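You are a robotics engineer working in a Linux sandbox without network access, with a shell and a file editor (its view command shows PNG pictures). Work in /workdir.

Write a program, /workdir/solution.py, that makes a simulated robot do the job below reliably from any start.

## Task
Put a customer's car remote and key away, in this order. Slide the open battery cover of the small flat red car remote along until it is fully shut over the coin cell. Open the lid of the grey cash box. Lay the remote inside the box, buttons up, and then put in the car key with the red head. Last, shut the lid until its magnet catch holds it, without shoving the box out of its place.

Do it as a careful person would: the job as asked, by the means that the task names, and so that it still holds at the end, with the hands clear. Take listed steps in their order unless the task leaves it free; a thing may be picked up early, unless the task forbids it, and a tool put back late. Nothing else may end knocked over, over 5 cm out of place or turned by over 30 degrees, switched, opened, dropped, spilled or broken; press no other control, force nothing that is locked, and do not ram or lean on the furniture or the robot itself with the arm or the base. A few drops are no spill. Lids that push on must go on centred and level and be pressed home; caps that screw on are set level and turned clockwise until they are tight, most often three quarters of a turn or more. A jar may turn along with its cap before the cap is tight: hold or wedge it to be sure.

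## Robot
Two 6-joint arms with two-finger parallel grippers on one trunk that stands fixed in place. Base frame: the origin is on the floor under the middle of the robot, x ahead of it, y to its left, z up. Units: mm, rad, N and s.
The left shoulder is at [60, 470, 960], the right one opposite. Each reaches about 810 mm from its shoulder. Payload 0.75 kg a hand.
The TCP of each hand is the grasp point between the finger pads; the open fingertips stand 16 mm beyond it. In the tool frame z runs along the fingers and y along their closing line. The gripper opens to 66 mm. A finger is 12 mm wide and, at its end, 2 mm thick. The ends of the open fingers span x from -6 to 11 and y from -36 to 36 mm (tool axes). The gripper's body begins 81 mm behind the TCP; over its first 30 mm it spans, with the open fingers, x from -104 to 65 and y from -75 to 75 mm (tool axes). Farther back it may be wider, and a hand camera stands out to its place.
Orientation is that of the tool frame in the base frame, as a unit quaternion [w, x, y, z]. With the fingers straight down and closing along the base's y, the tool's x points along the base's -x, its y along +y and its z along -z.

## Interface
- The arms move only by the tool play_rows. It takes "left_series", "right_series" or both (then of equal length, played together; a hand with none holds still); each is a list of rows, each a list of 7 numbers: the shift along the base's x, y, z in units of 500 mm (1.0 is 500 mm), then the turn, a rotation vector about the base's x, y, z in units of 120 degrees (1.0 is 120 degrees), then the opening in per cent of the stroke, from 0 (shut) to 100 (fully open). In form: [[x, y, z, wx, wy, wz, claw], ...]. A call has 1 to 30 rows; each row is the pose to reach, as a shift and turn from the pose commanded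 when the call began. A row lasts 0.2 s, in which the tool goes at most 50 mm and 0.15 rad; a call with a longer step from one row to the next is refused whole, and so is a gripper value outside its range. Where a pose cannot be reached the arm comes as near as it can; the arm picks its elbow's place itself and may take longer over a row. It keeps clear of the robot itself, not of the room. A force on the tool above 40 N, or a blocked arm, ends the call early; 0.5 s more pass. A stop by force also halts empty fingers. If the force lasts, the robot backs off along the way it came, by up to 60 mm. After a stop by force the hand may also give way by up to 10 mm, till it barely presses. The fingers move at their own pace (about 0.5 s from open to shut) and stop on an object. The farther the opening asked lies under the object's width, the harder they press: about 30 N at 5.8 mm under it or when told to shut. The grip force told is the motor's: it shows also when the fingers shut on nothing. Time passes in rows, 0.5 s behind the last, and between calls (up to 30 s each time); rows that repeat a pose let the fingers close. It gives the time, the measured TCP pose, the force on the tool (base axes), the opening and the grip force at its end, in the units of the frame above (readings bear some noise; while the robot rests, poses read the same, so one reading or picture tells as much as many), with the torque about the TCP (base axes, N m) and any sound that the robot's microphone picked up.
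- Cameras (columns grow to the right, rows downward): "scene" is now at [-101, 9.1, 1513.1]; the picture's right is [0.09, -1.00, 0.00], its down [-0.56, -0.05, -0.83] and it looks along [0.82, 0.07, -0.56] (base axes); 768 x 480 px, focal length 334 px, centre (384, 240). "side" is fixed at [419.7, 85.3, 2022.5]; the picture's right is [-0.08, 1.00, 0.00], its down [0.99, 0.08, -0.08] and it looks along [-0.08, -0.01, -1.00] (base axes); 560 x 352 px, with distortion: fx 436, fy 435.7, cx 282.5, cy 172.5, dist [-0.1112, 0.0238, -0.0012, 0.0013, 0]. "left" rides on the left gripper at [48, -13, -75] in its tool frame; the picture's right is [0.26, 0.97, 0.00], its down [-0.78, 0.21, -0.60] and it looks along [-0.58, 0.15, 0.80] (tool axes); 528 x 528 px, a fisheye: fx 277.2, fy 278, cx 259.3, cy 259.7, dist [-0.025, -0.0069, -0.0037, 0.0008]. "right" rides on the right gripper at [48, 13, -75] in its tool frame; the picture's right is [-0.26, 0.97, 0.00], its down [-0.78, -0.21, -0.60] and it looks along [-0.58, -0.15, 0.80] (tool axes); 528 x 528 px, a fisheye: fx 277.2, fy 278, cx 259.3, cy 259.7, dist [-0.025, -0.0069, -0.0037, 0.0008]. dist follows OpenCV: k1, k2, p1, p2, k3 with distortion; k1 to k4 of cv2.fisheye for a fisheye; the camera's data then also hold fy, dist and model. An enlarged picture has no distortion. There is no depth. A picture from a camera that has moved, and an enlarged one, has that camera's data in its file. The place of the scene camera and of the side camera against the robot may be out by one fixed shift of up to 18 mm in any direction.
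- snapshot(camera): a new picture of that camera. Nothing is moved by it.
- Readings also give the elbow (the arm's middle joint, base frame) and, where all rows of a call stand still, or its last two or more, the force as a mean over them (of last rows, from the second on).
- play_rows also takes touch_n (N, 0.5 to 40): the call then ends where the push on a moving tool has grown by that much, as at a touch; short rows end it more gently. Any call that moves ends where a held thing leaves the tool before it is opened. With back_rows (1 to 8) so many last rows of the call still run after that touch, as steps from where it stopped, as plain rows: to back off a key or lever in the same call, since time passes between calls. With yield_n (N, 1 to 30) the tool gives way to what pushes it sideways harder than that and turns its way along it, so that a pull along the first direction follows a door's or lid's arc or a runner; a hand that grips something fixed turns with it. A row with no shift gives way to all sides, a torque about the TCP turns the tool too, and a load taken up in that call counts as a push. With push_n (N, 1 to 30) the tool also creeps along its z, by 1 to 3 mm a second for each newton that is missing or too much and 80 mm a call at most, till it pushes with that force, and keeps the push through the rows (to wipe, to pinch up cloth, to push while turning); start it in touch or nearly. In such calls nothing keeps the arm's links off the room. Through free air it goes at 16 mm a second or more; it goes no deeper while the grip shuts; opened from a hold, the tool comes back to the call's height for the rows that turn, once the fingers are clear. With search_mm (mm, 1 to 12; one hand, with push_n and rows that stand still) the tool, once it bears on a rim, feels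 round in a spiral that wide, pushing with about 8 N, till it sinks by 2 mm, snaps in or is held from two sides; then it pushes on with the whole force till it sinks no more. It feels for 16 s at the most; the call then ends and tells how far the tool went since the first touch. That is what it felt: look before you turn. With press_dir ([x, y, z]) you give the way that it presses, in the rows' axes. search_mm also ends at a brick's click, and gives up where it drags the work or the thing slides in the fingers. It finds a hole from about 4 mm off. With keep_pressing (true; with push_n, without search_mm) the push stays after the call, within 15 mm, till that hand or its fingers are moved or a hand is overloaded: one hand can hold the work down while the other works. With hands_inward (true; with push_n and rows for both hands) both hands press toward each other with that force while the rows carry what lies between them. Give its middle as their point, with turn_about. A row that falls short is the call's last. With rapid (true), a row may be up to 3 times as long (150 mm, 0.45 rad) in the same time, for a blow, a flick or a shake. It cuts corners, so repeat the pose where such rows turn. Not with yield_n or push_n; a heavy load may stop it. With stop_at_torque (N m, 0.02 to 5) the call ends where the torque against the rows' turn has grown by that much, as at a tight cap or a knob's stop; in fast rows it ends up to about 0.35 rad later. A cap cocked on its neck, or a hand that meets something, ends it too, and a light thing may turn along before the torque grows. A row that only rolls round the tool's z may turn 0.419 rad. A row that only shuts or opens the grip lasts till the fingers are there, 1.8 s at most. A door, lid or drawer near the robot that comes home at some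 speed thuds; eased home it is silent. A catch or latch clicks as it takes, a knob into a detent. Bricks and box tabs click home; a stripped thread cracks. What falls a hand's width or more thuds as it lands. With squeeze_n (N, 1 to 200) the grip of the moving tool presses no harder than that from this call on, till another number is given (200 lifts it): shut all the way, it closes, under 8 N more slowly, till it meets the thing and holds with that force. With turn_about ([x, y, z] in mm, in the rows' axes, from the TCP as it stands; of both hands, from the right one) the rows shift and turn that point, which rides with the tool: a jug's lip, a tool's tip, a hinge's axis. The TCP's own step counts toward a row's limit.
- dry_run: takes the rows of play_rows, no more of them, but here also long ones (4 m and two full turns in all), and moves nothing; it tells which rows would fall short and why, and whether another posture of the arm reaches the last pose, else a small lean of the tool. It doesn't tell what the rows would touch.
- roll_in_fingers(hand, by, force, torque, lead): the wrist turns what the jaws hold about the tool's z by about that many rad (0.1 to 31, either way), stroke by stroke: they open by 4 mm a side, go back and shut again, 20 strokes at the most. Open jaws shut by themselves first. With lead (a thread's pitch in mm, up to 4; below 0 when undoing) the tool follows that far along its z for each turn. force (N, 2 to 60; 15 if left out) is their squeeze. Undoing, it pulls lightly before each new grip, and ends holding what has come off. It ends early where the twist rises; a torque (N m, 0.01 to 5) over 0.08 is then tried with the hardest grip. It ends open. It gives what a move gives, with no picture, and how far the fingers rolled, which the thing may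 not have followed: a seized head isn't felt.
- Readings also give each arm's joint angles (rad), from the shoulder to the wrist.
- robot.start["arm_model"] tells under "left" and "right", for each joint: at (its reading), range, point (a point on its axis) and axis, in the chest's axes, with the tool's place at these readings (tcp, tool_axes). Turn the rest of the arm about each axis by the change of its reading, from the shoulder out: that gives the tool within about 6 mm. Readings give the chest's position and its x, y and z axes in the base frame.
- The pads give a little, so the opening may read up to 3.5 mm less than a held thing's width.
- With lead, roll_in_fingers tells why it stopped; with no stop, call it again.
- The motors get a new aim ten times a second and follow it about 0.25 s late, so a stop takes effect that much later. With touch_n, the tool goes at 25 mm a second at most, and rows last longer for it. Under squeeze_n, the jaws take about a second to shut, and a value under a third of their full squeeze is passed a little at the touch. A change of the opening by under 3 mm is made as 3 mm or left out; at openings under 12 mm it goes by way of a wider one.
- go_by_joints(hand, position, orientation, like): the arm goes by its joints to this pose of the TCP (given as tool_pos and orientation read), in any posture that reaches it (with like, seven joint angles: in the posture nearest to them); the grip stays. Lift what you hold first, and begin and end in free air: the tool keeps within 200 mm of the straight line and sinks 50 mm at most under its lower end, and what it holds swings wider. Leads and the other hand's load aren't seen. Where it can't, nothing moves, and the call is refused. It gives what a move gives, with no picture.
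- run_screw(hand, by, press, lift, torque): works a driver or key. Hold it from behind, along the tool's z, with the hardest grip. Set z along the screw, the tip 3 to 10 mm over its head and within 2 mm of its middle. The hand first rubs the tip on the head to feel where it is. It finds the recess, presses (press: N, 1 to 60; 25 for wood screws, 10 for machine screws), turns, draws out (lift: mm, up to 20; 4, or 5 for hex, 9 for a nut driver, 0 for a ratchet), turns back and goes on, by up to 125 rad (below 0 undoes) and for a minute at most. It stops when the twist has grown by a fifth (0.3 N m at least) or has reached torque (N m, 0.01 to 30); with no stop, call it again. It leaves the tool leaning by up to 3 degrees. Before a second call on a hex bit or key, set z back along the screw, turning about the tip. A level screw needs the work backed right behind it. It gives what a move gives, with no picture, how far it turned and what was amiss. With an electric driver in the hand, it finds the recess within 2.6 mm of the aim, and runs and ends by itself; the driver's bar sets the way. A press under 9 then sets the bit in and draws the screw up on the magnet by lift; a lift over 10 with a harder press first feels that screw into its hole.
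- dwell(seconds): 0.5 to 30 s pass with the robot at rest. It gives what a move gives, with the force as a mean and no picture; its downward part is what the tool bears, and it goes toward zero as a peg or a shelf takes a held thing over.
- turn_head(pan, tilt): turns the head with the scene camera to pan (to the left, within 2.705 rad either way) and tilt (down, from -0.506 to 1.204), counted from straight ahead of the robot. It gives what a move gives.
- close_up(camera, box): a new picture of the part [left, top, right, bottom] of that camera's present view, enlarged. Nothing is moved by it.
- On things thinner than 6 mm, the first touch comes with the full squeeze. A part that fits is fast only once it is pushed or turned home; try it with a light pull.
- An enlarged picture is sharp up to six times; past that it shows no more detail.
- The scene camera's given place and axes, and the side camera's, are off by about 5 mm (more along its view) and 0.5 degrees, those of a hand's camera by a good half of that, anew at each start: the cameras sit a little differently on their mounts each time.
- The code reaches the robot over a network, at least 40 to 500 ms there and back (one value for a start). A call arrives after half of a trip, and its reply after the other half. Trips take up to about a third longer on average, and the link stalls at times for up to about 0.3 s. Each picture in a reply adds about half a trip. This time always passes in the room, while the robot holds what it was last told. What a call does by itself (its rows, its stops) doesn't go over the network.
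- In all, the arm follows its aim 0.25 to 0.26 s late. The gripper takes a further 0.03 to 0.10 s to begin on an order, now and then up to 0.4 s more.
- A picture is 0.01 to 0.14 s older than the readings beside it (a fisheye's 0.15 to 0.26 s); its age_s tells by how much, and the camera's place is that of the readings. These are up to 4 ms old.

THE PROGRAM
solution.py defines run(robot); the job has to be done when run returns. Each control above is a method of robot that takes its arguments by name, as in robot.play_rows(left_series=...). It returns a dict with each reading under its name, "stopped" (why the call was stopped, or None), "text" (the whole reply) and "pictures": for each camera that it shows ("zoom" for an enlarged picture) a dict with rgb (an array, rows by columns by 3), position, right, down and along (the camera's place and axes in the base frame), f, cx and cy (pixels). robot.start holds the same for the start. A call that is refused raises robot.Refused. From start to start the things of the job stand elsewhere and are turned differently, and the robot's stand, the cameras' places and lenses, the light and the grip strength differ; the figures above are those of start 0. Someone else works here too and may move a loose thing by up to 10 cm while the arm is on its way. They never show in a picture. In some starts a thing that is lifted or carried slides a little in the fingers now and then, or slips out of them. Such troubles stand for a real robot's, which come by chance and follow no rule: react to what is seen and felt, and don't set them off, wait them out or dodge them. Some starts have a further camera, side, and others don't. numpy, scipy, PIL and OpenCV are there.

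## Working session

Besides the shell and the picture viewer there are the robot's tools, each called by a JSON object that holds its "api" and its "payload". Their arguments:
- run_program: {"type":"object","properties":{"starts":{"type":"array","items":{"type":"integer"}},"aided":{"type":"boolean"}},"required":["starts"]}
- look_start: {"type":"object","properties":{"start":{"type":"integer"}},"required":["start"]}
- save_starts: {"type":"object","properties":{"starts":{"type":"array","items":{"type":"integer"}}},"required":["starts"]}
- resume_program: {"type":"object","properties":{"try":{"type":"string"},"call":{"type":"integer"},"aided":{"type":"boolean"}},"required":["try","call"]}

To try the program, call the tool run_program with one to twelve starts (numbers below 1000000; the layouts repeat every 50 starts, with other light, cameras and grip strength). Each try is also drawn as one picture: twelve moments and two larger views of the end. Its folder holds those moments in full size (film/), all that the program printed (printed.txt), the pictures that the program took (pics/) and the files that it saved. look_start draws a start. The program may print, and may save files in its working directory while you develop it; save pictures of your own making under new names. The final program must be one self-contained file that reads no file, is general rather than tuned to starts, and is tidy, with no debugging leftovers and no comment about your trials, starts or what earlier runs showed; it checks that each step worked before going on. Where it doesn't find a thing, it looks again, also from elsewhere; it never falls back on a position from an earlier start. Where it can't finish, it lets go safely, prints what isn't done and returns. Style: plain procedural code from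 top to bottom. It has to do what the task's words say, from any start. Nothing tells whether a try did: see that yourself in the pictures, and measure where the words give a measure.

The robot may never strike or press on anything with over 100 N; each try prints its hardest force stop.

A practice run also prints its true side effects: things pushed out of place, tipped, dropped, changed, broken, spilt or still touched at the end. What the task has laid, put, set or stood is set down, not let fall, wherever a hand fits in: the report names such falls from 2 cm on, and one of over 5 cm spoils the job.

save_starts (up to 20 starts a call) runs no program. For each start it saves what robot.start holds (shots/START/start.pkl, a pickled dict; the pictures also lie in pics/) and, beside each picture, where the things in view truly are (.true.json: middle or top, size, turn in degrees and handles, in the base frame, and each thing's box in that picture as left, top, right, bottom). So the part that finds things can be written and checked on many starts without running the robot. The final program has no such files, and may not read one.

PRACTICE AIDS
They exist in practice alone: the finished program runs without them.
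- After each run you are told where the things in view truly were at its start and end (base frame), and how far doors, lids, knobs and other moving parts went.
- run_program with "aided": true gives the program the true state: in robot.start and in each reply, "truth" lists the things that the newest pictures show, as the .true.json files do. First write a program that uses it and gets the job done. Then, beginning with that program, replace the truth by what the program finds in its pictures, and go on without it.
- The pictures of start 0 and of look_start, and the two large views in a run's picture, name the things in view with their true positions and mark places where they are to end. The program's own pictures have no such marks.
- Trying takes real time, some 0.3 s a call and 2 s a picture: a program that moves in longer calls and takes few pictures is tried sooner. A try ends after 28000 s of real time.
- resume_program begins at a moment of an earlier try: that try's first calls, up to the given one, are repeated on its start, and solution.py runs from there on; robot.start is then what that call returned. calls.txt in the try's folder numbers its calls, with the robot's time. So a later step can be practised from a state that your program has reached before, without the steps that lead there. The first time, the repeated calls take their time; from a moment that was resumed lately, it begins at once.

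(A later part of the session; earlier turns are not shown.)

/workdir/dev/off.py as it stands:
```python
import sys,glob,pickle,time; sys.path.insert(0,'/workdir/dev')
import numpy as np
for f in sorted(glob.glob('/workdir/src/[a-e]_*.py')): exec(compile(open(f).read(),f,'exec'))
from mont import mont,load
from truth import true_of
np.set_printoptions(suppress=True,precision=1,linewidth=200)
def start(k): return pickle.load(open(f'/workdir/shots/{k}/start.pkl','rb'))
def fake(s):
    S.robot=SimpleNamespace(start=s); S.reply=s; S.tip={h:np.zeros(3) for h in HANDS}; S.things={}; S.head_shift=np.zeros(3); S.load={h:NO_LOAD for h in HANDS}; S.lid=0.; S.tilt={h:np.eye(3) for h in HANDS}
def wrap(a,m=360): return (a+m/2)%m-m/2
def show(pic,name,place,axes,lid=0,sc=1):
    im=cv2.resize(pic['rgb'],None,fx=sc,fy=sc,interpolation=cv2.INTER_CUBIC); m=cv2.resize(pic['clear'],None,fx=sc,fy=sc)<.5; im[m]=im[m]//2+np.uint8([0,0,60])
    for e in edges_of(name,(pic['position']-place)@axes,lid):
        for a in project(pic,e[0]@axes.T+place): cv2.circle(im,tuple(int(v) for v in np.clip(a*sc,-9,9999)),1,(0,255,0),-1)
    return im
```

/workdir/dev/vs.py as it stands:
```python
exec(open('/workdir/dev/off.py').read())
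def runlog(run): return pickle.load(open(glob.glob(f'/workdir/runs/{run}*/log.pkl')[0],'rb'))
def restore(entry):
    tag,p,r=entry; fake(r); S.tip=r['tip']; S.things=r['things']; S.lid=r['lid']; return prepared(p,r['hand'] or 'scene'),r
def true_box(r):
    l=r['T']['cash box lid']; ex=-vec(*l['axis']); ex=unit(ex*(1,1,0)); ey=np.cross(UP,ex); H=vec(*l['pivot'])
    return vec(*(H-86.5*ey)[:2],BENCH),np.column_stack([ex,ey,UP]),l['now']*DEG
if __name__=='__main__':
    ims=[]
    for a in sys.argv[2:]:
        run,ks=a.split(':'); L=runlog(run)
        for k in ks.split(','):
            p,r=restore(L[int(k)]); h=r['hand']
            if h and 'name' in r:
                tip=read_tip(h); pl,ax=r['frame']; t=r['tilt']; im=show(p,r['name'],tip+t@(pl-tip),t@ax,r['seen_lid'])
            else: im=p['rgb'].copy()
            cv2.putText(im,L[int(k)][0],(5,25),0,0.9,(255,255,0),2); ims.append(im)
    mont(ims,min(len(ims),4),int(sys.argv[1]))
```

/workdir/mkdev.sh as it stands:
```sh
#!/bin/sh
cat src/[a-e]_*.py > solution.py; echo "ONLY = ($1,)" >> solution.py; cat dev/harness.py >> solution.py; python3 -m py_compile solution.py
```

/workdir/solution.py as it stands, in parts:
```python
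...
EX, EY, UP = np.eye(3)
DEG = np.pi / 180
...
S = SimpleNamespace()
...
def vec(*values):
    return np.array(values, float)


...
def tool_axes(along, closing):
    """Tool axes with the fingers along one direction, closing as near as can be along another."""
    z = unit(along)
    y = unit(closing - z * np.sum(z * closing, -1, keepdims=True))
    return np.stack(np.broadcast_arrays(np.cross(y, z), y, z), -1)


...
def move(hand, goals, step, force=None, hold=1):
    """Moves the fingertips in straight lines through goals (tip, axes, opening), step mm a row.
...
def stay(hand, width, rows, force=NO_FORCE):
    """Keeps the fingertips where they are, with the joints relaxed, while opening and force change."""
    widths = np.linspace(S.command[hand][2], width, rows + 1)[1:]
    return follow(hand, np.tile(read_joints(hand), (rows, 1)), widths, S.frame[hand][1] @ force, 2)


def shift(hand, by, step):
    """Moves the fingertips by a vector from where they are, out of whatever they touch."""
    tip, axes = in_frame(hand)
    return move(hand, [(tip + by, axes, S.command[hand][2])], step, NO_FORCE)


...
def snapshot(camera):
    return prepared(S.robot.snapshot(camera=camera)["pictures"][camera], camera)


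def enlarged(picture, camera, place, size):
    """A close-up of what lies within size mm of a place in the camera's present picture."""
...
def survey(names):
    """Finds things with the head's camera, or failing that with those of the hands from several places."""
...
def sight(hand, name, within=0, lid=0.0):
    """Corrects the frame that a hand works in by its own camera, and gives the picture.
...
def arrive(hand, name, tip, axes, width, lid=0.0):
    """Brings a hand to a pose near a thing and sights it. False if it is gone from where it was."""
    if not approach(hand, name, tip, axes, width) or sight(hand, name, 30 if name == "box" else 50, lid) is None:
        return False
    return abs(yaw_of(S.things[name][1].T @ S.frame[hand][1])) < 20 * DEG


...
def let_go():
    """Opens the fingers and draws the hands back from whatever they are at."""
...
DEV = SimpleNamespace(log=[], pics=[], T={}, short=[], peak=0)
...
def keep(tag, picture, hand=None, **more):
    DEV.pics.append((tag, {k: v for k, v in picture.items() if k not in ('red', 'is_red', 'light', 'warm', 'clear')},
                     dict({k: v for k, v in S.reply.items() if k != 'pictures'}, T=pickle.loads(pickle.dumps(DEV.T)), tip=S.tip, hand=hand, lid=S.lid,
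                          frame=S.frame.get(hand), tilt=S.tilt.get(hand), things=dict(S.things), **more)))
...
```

```bash
cd /workdir; cat > dev/x2.py <<'E'

def x1():
    survey(("box",)); A, B, side = 'left', 'right', -1
    out = vec(side, 0, 0); spot = vec(125 * side, -62, 0); slant = 20 * DEG
    along = -np.cos(slant) * UP - np.sin(slant) * out
    axes = tool_axes(along, np.cross(out, along)); point = spot - 5 * axes[:, 0]
    def pose(o, z, w=8): return point + o * out + z * UP, axes, w
    arrive(A, "box", *pose(10, 130, 66)); move(A, [pose(13, 95), pose(12, 72)], 12); sight(A, "box")
    ax = tool_axes(vec(0, 1, -0.22), UP)
    if ax[0, 0] * side < 0: ax = tool_axes(vec(0, 1, -0.22), -UP)
    arrive(B, "box", vec(side * 77, -135, 110), ax, 66); move(B, [(vec(side * 79, -125, 62), ax, 66)], 12); p = sight(B, 'box')
    p = snapshot(B); o = 0
    for z in (72, 68, 64, 61, 58, 55, 52, 49, 46, 42, 38, 30):
        o -= 1; move(A, [pose(o - 2, z)], 1.5, -2 * out)
        place, frame = S.frame[B]
        keep(f'{len(DEV.pics)}_z{z}', enlarged(p, B, place + frame @ vec(side * (125 + o * 0.7), -62, 56), 26), B)
    stay(A, 8, 3); shift(A, 25 * out + 15 * UP, 8); shift(A, 50 * UP, 20); let_go()
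    return True
STEPS = [('x', x1)]
E
sh mkdev.sh 0; cat dev/x2.py >> solution.py
```

```text
(no output)
```

{"api": "run_program", "payload": {"starts": [1], "aided": true}}

```text
start 1: the program ran to its end; ended at 142 s after 58 calls; force stops 1, the hardest at 40 N; side effects: none; picture: runs/033_start1/film.png
truly, at the start (base frame, mm): red car remote battery cover middle [336.0, -190.0, 894.0], slid to 24.0 (shut 0.0, open 24.0); cash box lid middle [438.0, -19.0, 956.0], turned to -0.0 degrees (shut 0.0, open 105.0); red car remote middle [335.0, -191.0, 886.0], turned 139.0 degrees; car key middle [311.0, 208.0, 883.0], turned -104.0 degrees; blister pack middle [450.0, 470.0, 884.0], turned -87.0 degrees; blister pack middle [451.0, 379.0, 884.0], turned -88.0 degrees; red car remote unlock button middle [343.0, -166.0, 896.0], slid to -0.0 (shut 0.0, open 2.0); blister pack middle [450.0, 560.0, 884.0], turned -90.0 degrees; red car remote lock button middle [358.0, -179.0, 896.0], slid to -0.0 (shut 0.0, open 2.0); coin cell middle [321.0, -208.0, 890.0], turned 139.0 degrees; cash box middle [438.0, -17.0, 906.0], turned -10.0 degrees; access card middle [497.0, -318.0, 883.0], turned -91.0 degrees; card tray middle [530.0, -370.0, 886.0], turned -90.0 degrees; access card middle [563.0, -318.0, 883.0], turned -90.0 degrees; access card middle [497.0, -422.0, 883.0], turned -91.0 degrees
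truly, at the end (base frame, mm): red car remote battery cover middle [342.0, -182.0, 894.0], slid to 24.0 (shut 0.0, open 24.0); cash box lid middle [448.0, -23.0, 956.0], turned to -0.0 degrees (shut 0.0, open 105.0); red car remote middle [341.0, -184.0, 886.0], turned 139.0 degrees; cash box top [448.0, -21.0, 884.0], turned -7.0 degrees; car key middle [311.0, 208.0, 883.0], turned -104.0 degrees; blister pack middle [450.0, 470.0, 884.0], turned -87.0 degrees; blister pack middle [451.0, 379.0, 884.0], turned -88.0 degrees; blister pack middle [450.0, 560.0, 884.0], turned -90.0 degrees; access card middle [497.0, -422.0, 883.0], turned -91.0 degrees; card tray middle [530.0, -370.0, 886.0], turned -90.0 degrees; access card middle [497.0, -318.0, 883.0], turned -91.0 degrees; access card middle [563.0, -422.0, 883.0], turned -89.0 degrees; battery pack middle [520.0, -670.0, 906.0], turned -82.0 degrees; coin cell middle [327.0, -200.0, 890.0], turned 139.0 degrees; red car remote lock button middle [364.0, -172.0, 896.0], slid to -0.0 (shut 0.0, open 2.0); access card middle [563.0, -318.0, 883.0], turned -90.0 degrees
truly, parts that move: red car remote battery cover slides from 0 (shut) to 24 (open) mm: 24 at the start, 24 to 24 on the way, 24 at the end; cash box lid turns from 0 (shut) to 105 (open) degrees: -0 at the start, -0 to -0 on the way, -0 at the end; red car remote unlock button slides from 0 (shut) to 2 (open) mm: -0 at the start, -0 to -0 on the way, -0 at the end; red car remote lock button slides from 0 (shut) to 2 (open) mm: -0 at the start, -0 to -0 on the way, -0 at the end; label printer print button slides from 0 (shut) to 2 (open) mm: -0 at the start, -0 to -0 on the way, -0 at the end; electronics bench cards drawer slides from 0 (shut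) to 330 (open) mm: 0 at the start, 0 to 0 on the way, 0 at the end
71 STOP stopped in row 20 (left hand): the force on the tool passed its limit at 40 N (the reading; 120 SHORT left  row 5 (row 5: the arm is stretched; short by 3.0 mm and 0.0 rad)
```

```bash
cd /workdir; grep -vE "survey" runs/033*/log.txt | cut -c1-130 | sed -n 7,36p; python3 dev/vs.py 330 033_start1:7,8,9,10,11,12,13,14,15,16,17,18
```

```text
   26  travel r e [-4.4 -1.6  6.4] q [0.0, -0.14, 1.39, 0.0, 1.89, 0.0]
   37  travel l e [  1.1  -2.6 -10.8] q [-1.28, 0.91, 0.45, 0.31, 1.62, 2.07]
   37 sight#4 box ok q0.90 d [ 7.9 -8.7  6.1] tilt [ 0.1 -3.7  0. ] tip [-146.3  -59.9  111.4]
   39  move l at [-141.9  -63.2   58.7] w7.8 g0 F[ 14 -27   4] e [ -0.2  -1.2 -11.6]
   39 sight#5 box ok q1.00 d [  5.4 -14.8   5.7] tilt [-0.2 -4.   0. ] tip [-139.3  -60.    59.1]
   45  travel r e [-9.7  2.5 -6.5] q [0.44, 0.24, 2.17, 1.9, 1.0, -0.86]
   45 sight#6 box ok q0.41 d [23.2 -9.5 12.6] tilt [4.6 0.7 0. ] tip [-101.8 -136.5   90.9]
   47  move r at [ -81.2 -122.8   70.3] w66.0 g0 F[-8 -8 12] e [-2.2  2.2  8.3]
   47 sight#7 box ok q0.77 d [ 26.  -14.2  11.8] tilt [6.2 0.2 0. ] tip [ -85.7 -118.4   71.1]
   51  move l at [-120.9  -65.    77.6] w7.9 g0 F[-1 -3  4] e [ 5.8 -3.   7.3]
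   54  move l at [-120.5  -65.1   78. ] w7.3 g0 F[ 10 -21  18] e [ 5.2 -3.1 11.7]
   58  move l at [-120.5  -64.8   78. ] w7.0 g0 F[  7 -17  25] e [ 4.2 -2.8 15.7]
   62  move l at [-120.5  -64.6   78. ] w6.6 g0 F[-10  15  11] e [ 3.2 -2.6 18.7]
   66  move l at [-119.   -66.5   78.4] w7.9 g0 F[-14  18  16] e [ 3.7 -4.5 22.1]
   71  move l at [-118.2  -66.2   78.5] w6.8 g0 F[-9 11 17] e [ 3.5 -4.2 25.2]
   71 STOP stopped in row 20 (left hand): the force on the tool passed its limit at 40 N (the reading
   76  move l at [-117.3  -67.9   78.5] w7.6 g0 F[ 0 -1  0] e [ 3.4 -5.9 28.2]
   82  move l at [-115.9  -68.    78.9] w6.5 g0 F[-11  13  12] e [ 3.8 -6.  31.6]
   88  move l at [-113.3  -68.1   79.6] w6.5 g0 F[-6  7 14] e [ 5.4 -6.1 35.3]
   95  move l at [-111.9  -68.    79.8] w6.8 g0 F[-1 -5 22] e [ 5.8 -6.  39.5]
  103  move l at [-109.3  -68.4   80.1] w6.5 g0 F[-5  4 21] e [ 7.4 -6.4 43.8]
  112  move l at [-107.5  -68.4   80.1] w6.5 g0 F[-11  16  19] e [ 8.2 -6.4 51.8]
  115  stay l at [-105.8  -71.2   80.7] w7.9 g1 F[ 12 -25   8]
  117  move l at [-128.2  -71.7   99.5] w7.8 g0 F[ 12 -23   2] e [ 2.6 -0.5  3.9]
  118  move l at [-124.2  -74.6  155.3] w7.8 g0 F[-12  25 -12] e [ 4.  -2.9  5.8]
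  120  stay l at [-120.5  -76.3  161. ] w22.1 g0 F[-2  3 -4]
  120 SHORT left  row 5 (row 5: the arm is stretched; short by 3.0 mm and 0.0 rad)
  122  move l at [-119.3  -79.3  211.8] w22.1 g0 F[-4 10 -3] e [  5.8  -4.5 -27.9]
  123  stay r at [ -87.2 -115.9   72.1] w66.0 g0 F[ 6  3 -7]
  126  move r at [ -92.7 -164.6   87. ] w66.0 g0 F[ 9  9 -7] e [-5.7  0.   4. ]
```

View /workdir/v/m.png

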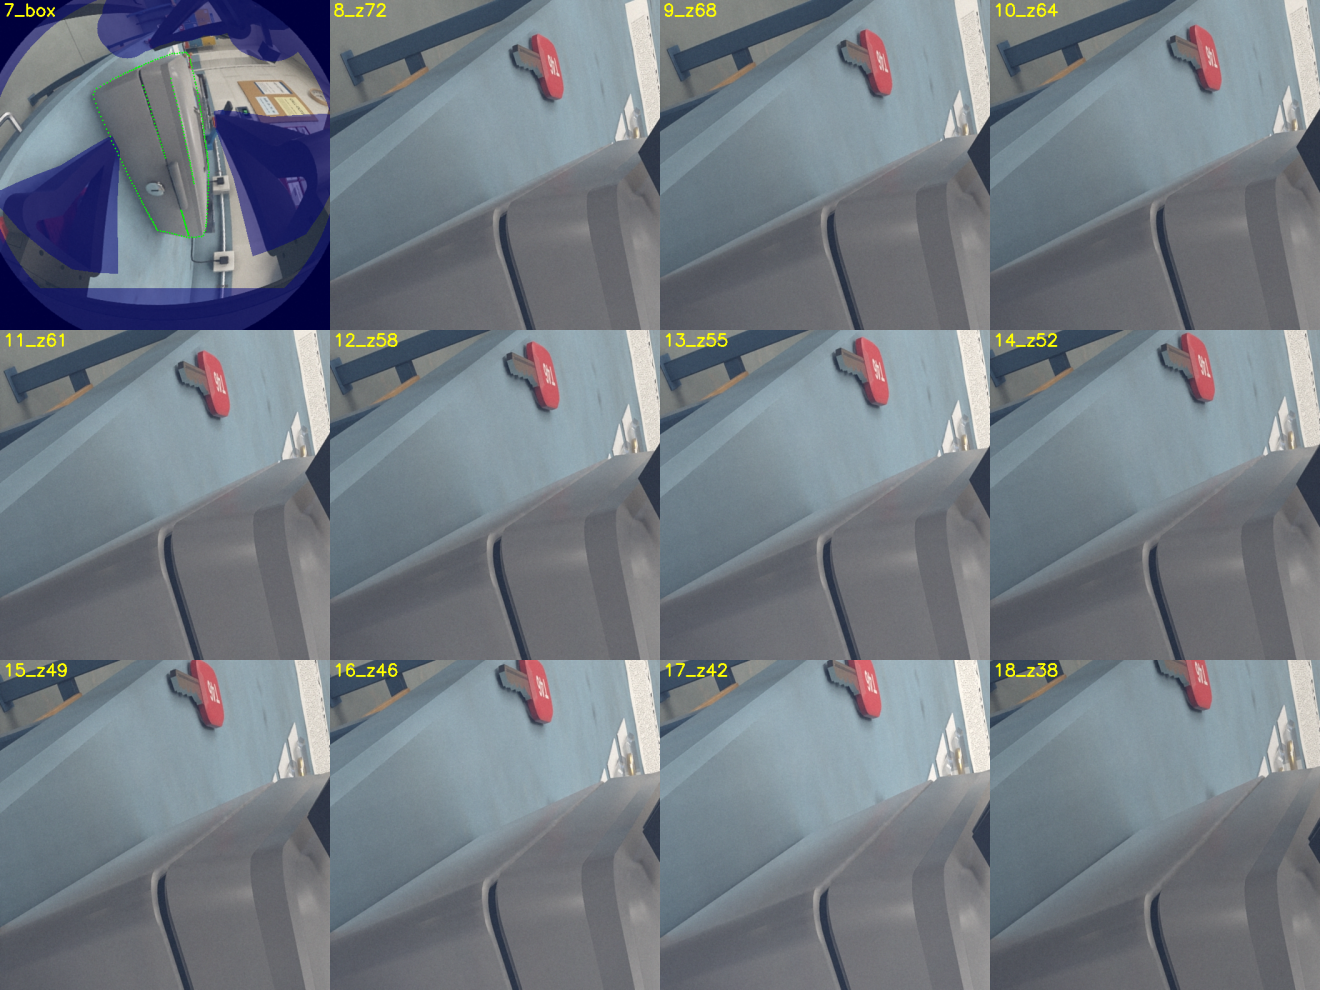

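```bash
cd /workdir; sed -i 's/slant = 20 \* DEG/slant = 15 * DEG/; s/for z in (72, 68, 64, 61, 58, 55, 52, 49, 46, 42, 38, 30)/for z in (68, 65, 62, 59, 56, 53, 50, 46, 42, 36, 30)/; s/pose(o - 2, z)\], 1.5/pose(o - 2, z)], 3/; s/side \* 79, -125, 62/side * 81, -125, 68/' dev/x2.py; sh mkdev.sh 0; cat dev/x2.py >> solution.py
```

```text
(no output)
```

{"api": "run_program", "payload": {"starts": [28], "aided": true}}

```text
start 28: the program ran to its end; ended at 105 s after 54 calls; force stops 0; side effects: none; picture: runs/034_start28/film.png
truly, at the start (base frame, mm): red car remote battery cover middle [336.0, -107.0, 894.0], slid to 24.0 (shut 0.0, open 24.0); cash box lid middle [415.0, 79.0, 956.0], turned to -0.0 degrees (shut 0.0, open 105.0); red car remote middle [337.0, -108.0, 886.0], turned -132.0 degrees; cash box top [415.0, 81.0, 884.0], turned -8.0 degrees; car key middle [361.0, 311.0, 883.0], turned -8.0 degrees; access card middle [497.0, -372.0, 883.0], turned -91.0 degrees; cash box middle [415.0, 81.0, 906.0], turned -8.0 degrees; battery pack middle [520.0, -620.0, 906.0], turned -82.0 degrees; card tray middle [530.0, -320.0, 886.0], turned -90.0 degrees; access card middle [563.0, -372.0, 883.0], turned -89.0 degrees; access card middle [497.0, -268.0, 883.0], turned -91.0 degrees; battery pack middle [510.0, -730.0, 906.0], turned -95.0 degrees; red car remote lock button middle [326.0, -85.0, 896.0], slid to -0.0 (shut 0.0, open 2.0); blister pack middle [451.0, 429.0, 884.0], turned -88.0 degrees; access card middle [563.0, -268.0, 883.0], turned -90.0 degrees; red car remote unlock button middle [313.0, -99.0, 896.0], slid to -0.0 (shut 0.0, open 2.0)
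truly, at the end (base frame, mm): red car remote battery cover middle [336.0, -108.0, 894.0], slid to 24.0 (shut 0.0, open 24.0); cash box lid middle [426.0, 75.0, 956.0], turned to -0.0 degrees (shut 0.0, open 105.0); red car remote middle [337.0, -109.0, 886.0], turned -132.0 degrees; cash box top [426.0, 78.0, 884.0], turned -5.0 degrees; car key middle [361.0, 311.0, 883.0], turned -8.0 degrees; blister pack middle [451.0, 429.0, 884.0], turned -88.0 degrees; blister pack middle [450.0, 519.0, 884.0], turned -87.0 degrees; blister pack middle [451.0, 609.0, 884.0], turned -91.0 degrees; access card middle [497.0, -372.0, 883.0], turned -91.0 degrees; battery pack middle [520.0, -620.0, 906.0], turned -82.0 degrees; card tray middle [530.0, -320.0, 886.0], turned -90.0 degrees; access card middle [563.0, -372.0, 883.0], turned -89.0 degrees; access card middle [497.0, -268.0, 883.0], turned -91.0 degrees; battery pack middle [510.0, -730.0, 906.0], turned -95.0 degrees; access card middle [563.0, -268.0, 883.0], turned -90.0 degrees; coin cell middle [353.0, -124.0, 890.0], turned -132.0 degrees
truly, parts that move: red car remote battery cover slides from 0 (shut) to 24 (open) mm: 24 at the start, 24 to 24 on the way, 24 at the end; cash box lid turns from 0 (shut) to 105 (open) degrees: -0 at the start, -0 to -0 on the way, -0 at the end; red car remote lock button slides from 0 (shut) to 2 (open) mm: -0 at the start, -0 to -0 on the way, -0 at the end; red car remote unlock button slides from 0 (shut) to 2 (open) mm: -0 at the start, -0 to -0 on the way, -0 at the end; electronics bench cards drawer slides from 0 (shut) to 330 (open) mm: 0 at the start, 0 to 0 on the way, 0 at the end; label printer print button slides from 0 (shut) to 2 (open) mm: -0 at the start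, -0 to -0 on the way, -0 at the end
```

```bash
cd /workdir; grep -vE "survey" runs/034*/log.txt | cut -c1-130 | sed -n 8,27p; python3 dev/vs.py 330 034_start28:7,8,9,10,11,12,13,14,15,16,17,18
```

```text
   38  travel l e [-9.7 -5.2 -7.7] q [-1.24, 0.53, 1.06, 0.23, 1.43, 2.03]
   38 sight#4 box ok q0.68 d [8.3 0.3 2.8] tilt [ 1.3 -2.1  0. ] tip [-153.2  -77.6  118.2]
   41  move l at [-146.   -60.5   65.5] w7.0 g0 F[ 0 -3  7] e [-4.1  1.5 -5.2]
   41 sight#5 box ok q0.56 d [ 7.  -0.9  2.8] tilt [ 1.3 -2.2  0. ] tip [-144.4  -60.3   65.4]
   47  travel r e [-0.3 -0.3 -6.9] q [0.74, 0.34, 2.01, 2.13, 0.82, -0.91]
   47 sight#6 box ok q0.44 d [-0.1  2.  11.2] tilt [ 3.3 -0.   0. ] tip [ -76.1 -137.8   91.9]
   49  move r at [ -82.  -124.2   67.4] w66.0 g0 F[3 3 7] e [-1.   0.8 -0.6]
   49 sight#7 box ok q0.64 d [-1.7 -0.9 10.6] tilt [ 5.2 -0.9  0. ] tip [ -77.7 -123.1   68. ]
   53  move l at [-127.3  -65.    65.3] w7.0 g0 F[-12  12  -2] e [-0.4 -3.  -1.4]
   54  move l at [-127.8  -64.4   62.1] w7.0 g0 F[  5 -13   0] e [-1.9 -2.4 -1.6]
   56  move l at [-126.3  -63.6   60.4] w7.0 g0 F[  6 -16   3] e [-1.4 -1.6 -0.3]
   58  move l at [-126.8  -64.3   55.2] w7.0 g0 F[ 0 -5  7] e [-3.  -2.3 -2.5]
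   60  move l at [-125.6  -62.7   53.6] w7.0 g0 F[-13  14  -3] e [-2.8 -0.7 -1.1]
   62  move l at [-122.8  -63.6   49.2] w6.9 g0 F[-4  0  5] e [-1.  -1.6 -2.5]
   64  move l at [-122.6  -63.9   49.2] w7.2 g0 F[  5 -17   4] e [-1.8 -1.9  0.5]
   66  move l at [-121.6  -64.3   49.4] w7.2 g0 F[-5 -1 12] e [-1.8 -2.3  4.7]
   68  move l at [-119.5  -65.7   48.8] w7.3 g1 F[-1 -6 18] e [-0.6 -3.7  8.1]
   71  move l at [-117.9  -67.2   49. ] w7.5 g2 F[ 0 -8 22] e [-0.  -5.2 14.3]
   74  move l at [-116.2  -68.    48.9] w7.3 g1 F[-3 -4 24] e [ 0.6 -6.  20.1]
   76  stay l at [-117.8  -67.6   48.7] w7.0 g0 F[-2  3 -1]
```

View /workdir/v/m.png

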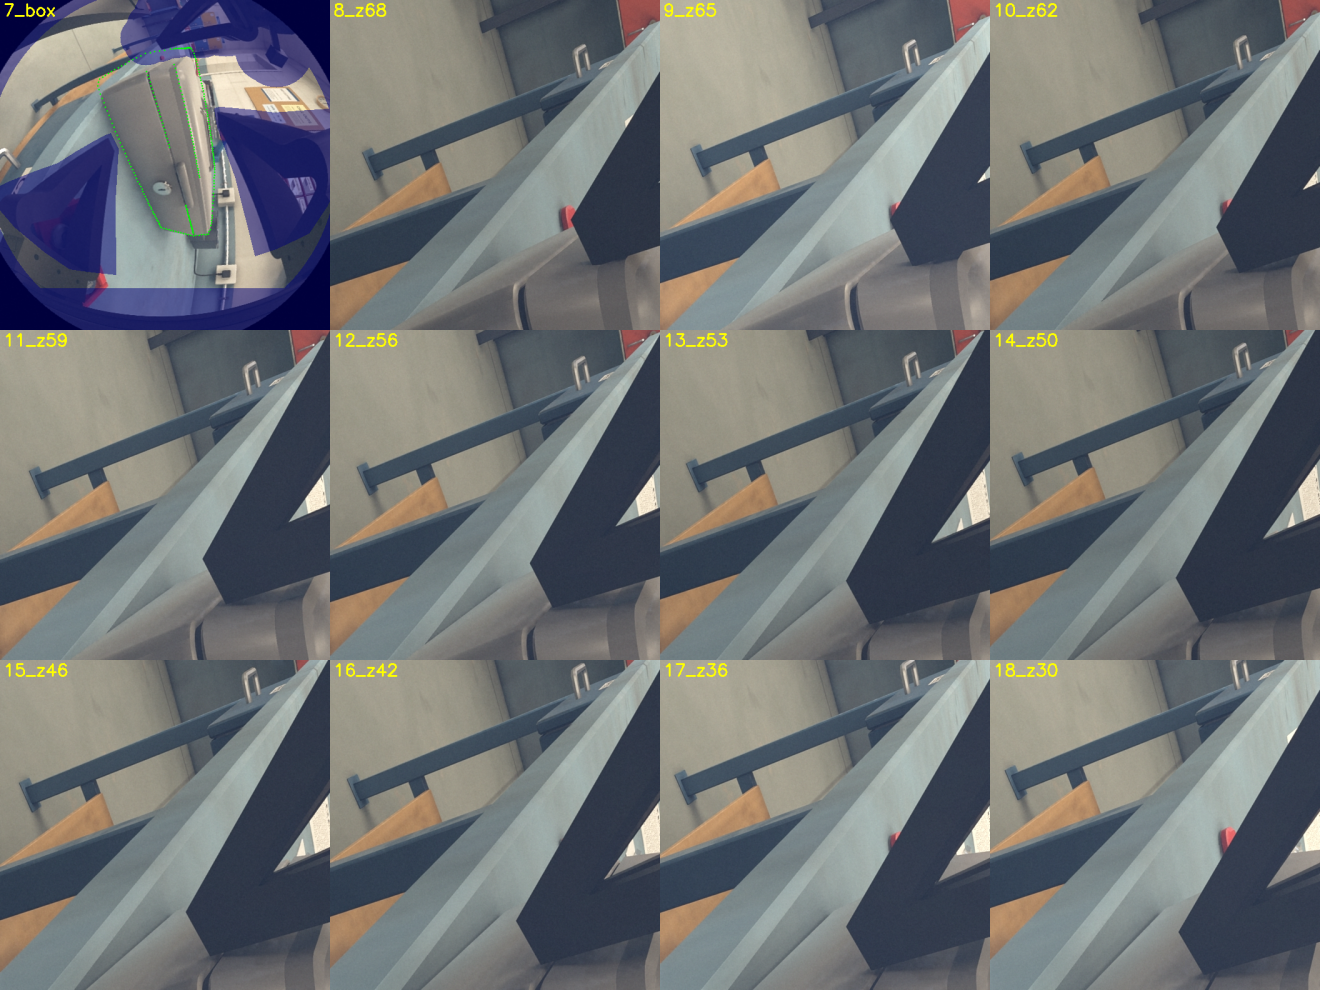

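```bash
cd /workdir; python3 - <<'E'
exec(open('/workdir/dev/vs.py').read().split("if __name__")[0])
L=runlog('034_start28'); ims=[]
for k in (11,12,13,14):
    im=L[k][1]['rgb']; h,w=im.shape[:2]; c=im[int(h*.62):,int(w*.42):int(w*.95)].astype(float)
    c=np.clip((c-30)*2.2,0,255).astype(np.uint8); ims.append(cv2.resize(c,(640,int(640*c.shape[0]/c.shape[1])),interpolation=cv2.INTER_CUBIC))
print(L[11][1]['rgb'].shape, L[11][1]['f'])
from PIL import Image
Image.fromarray(np.vstack([np.hstack(ims[:2]),np.hstack(ims[2:])])).save('v/m.png')
E
```

```text
(528, 528, 3) 923.3
```

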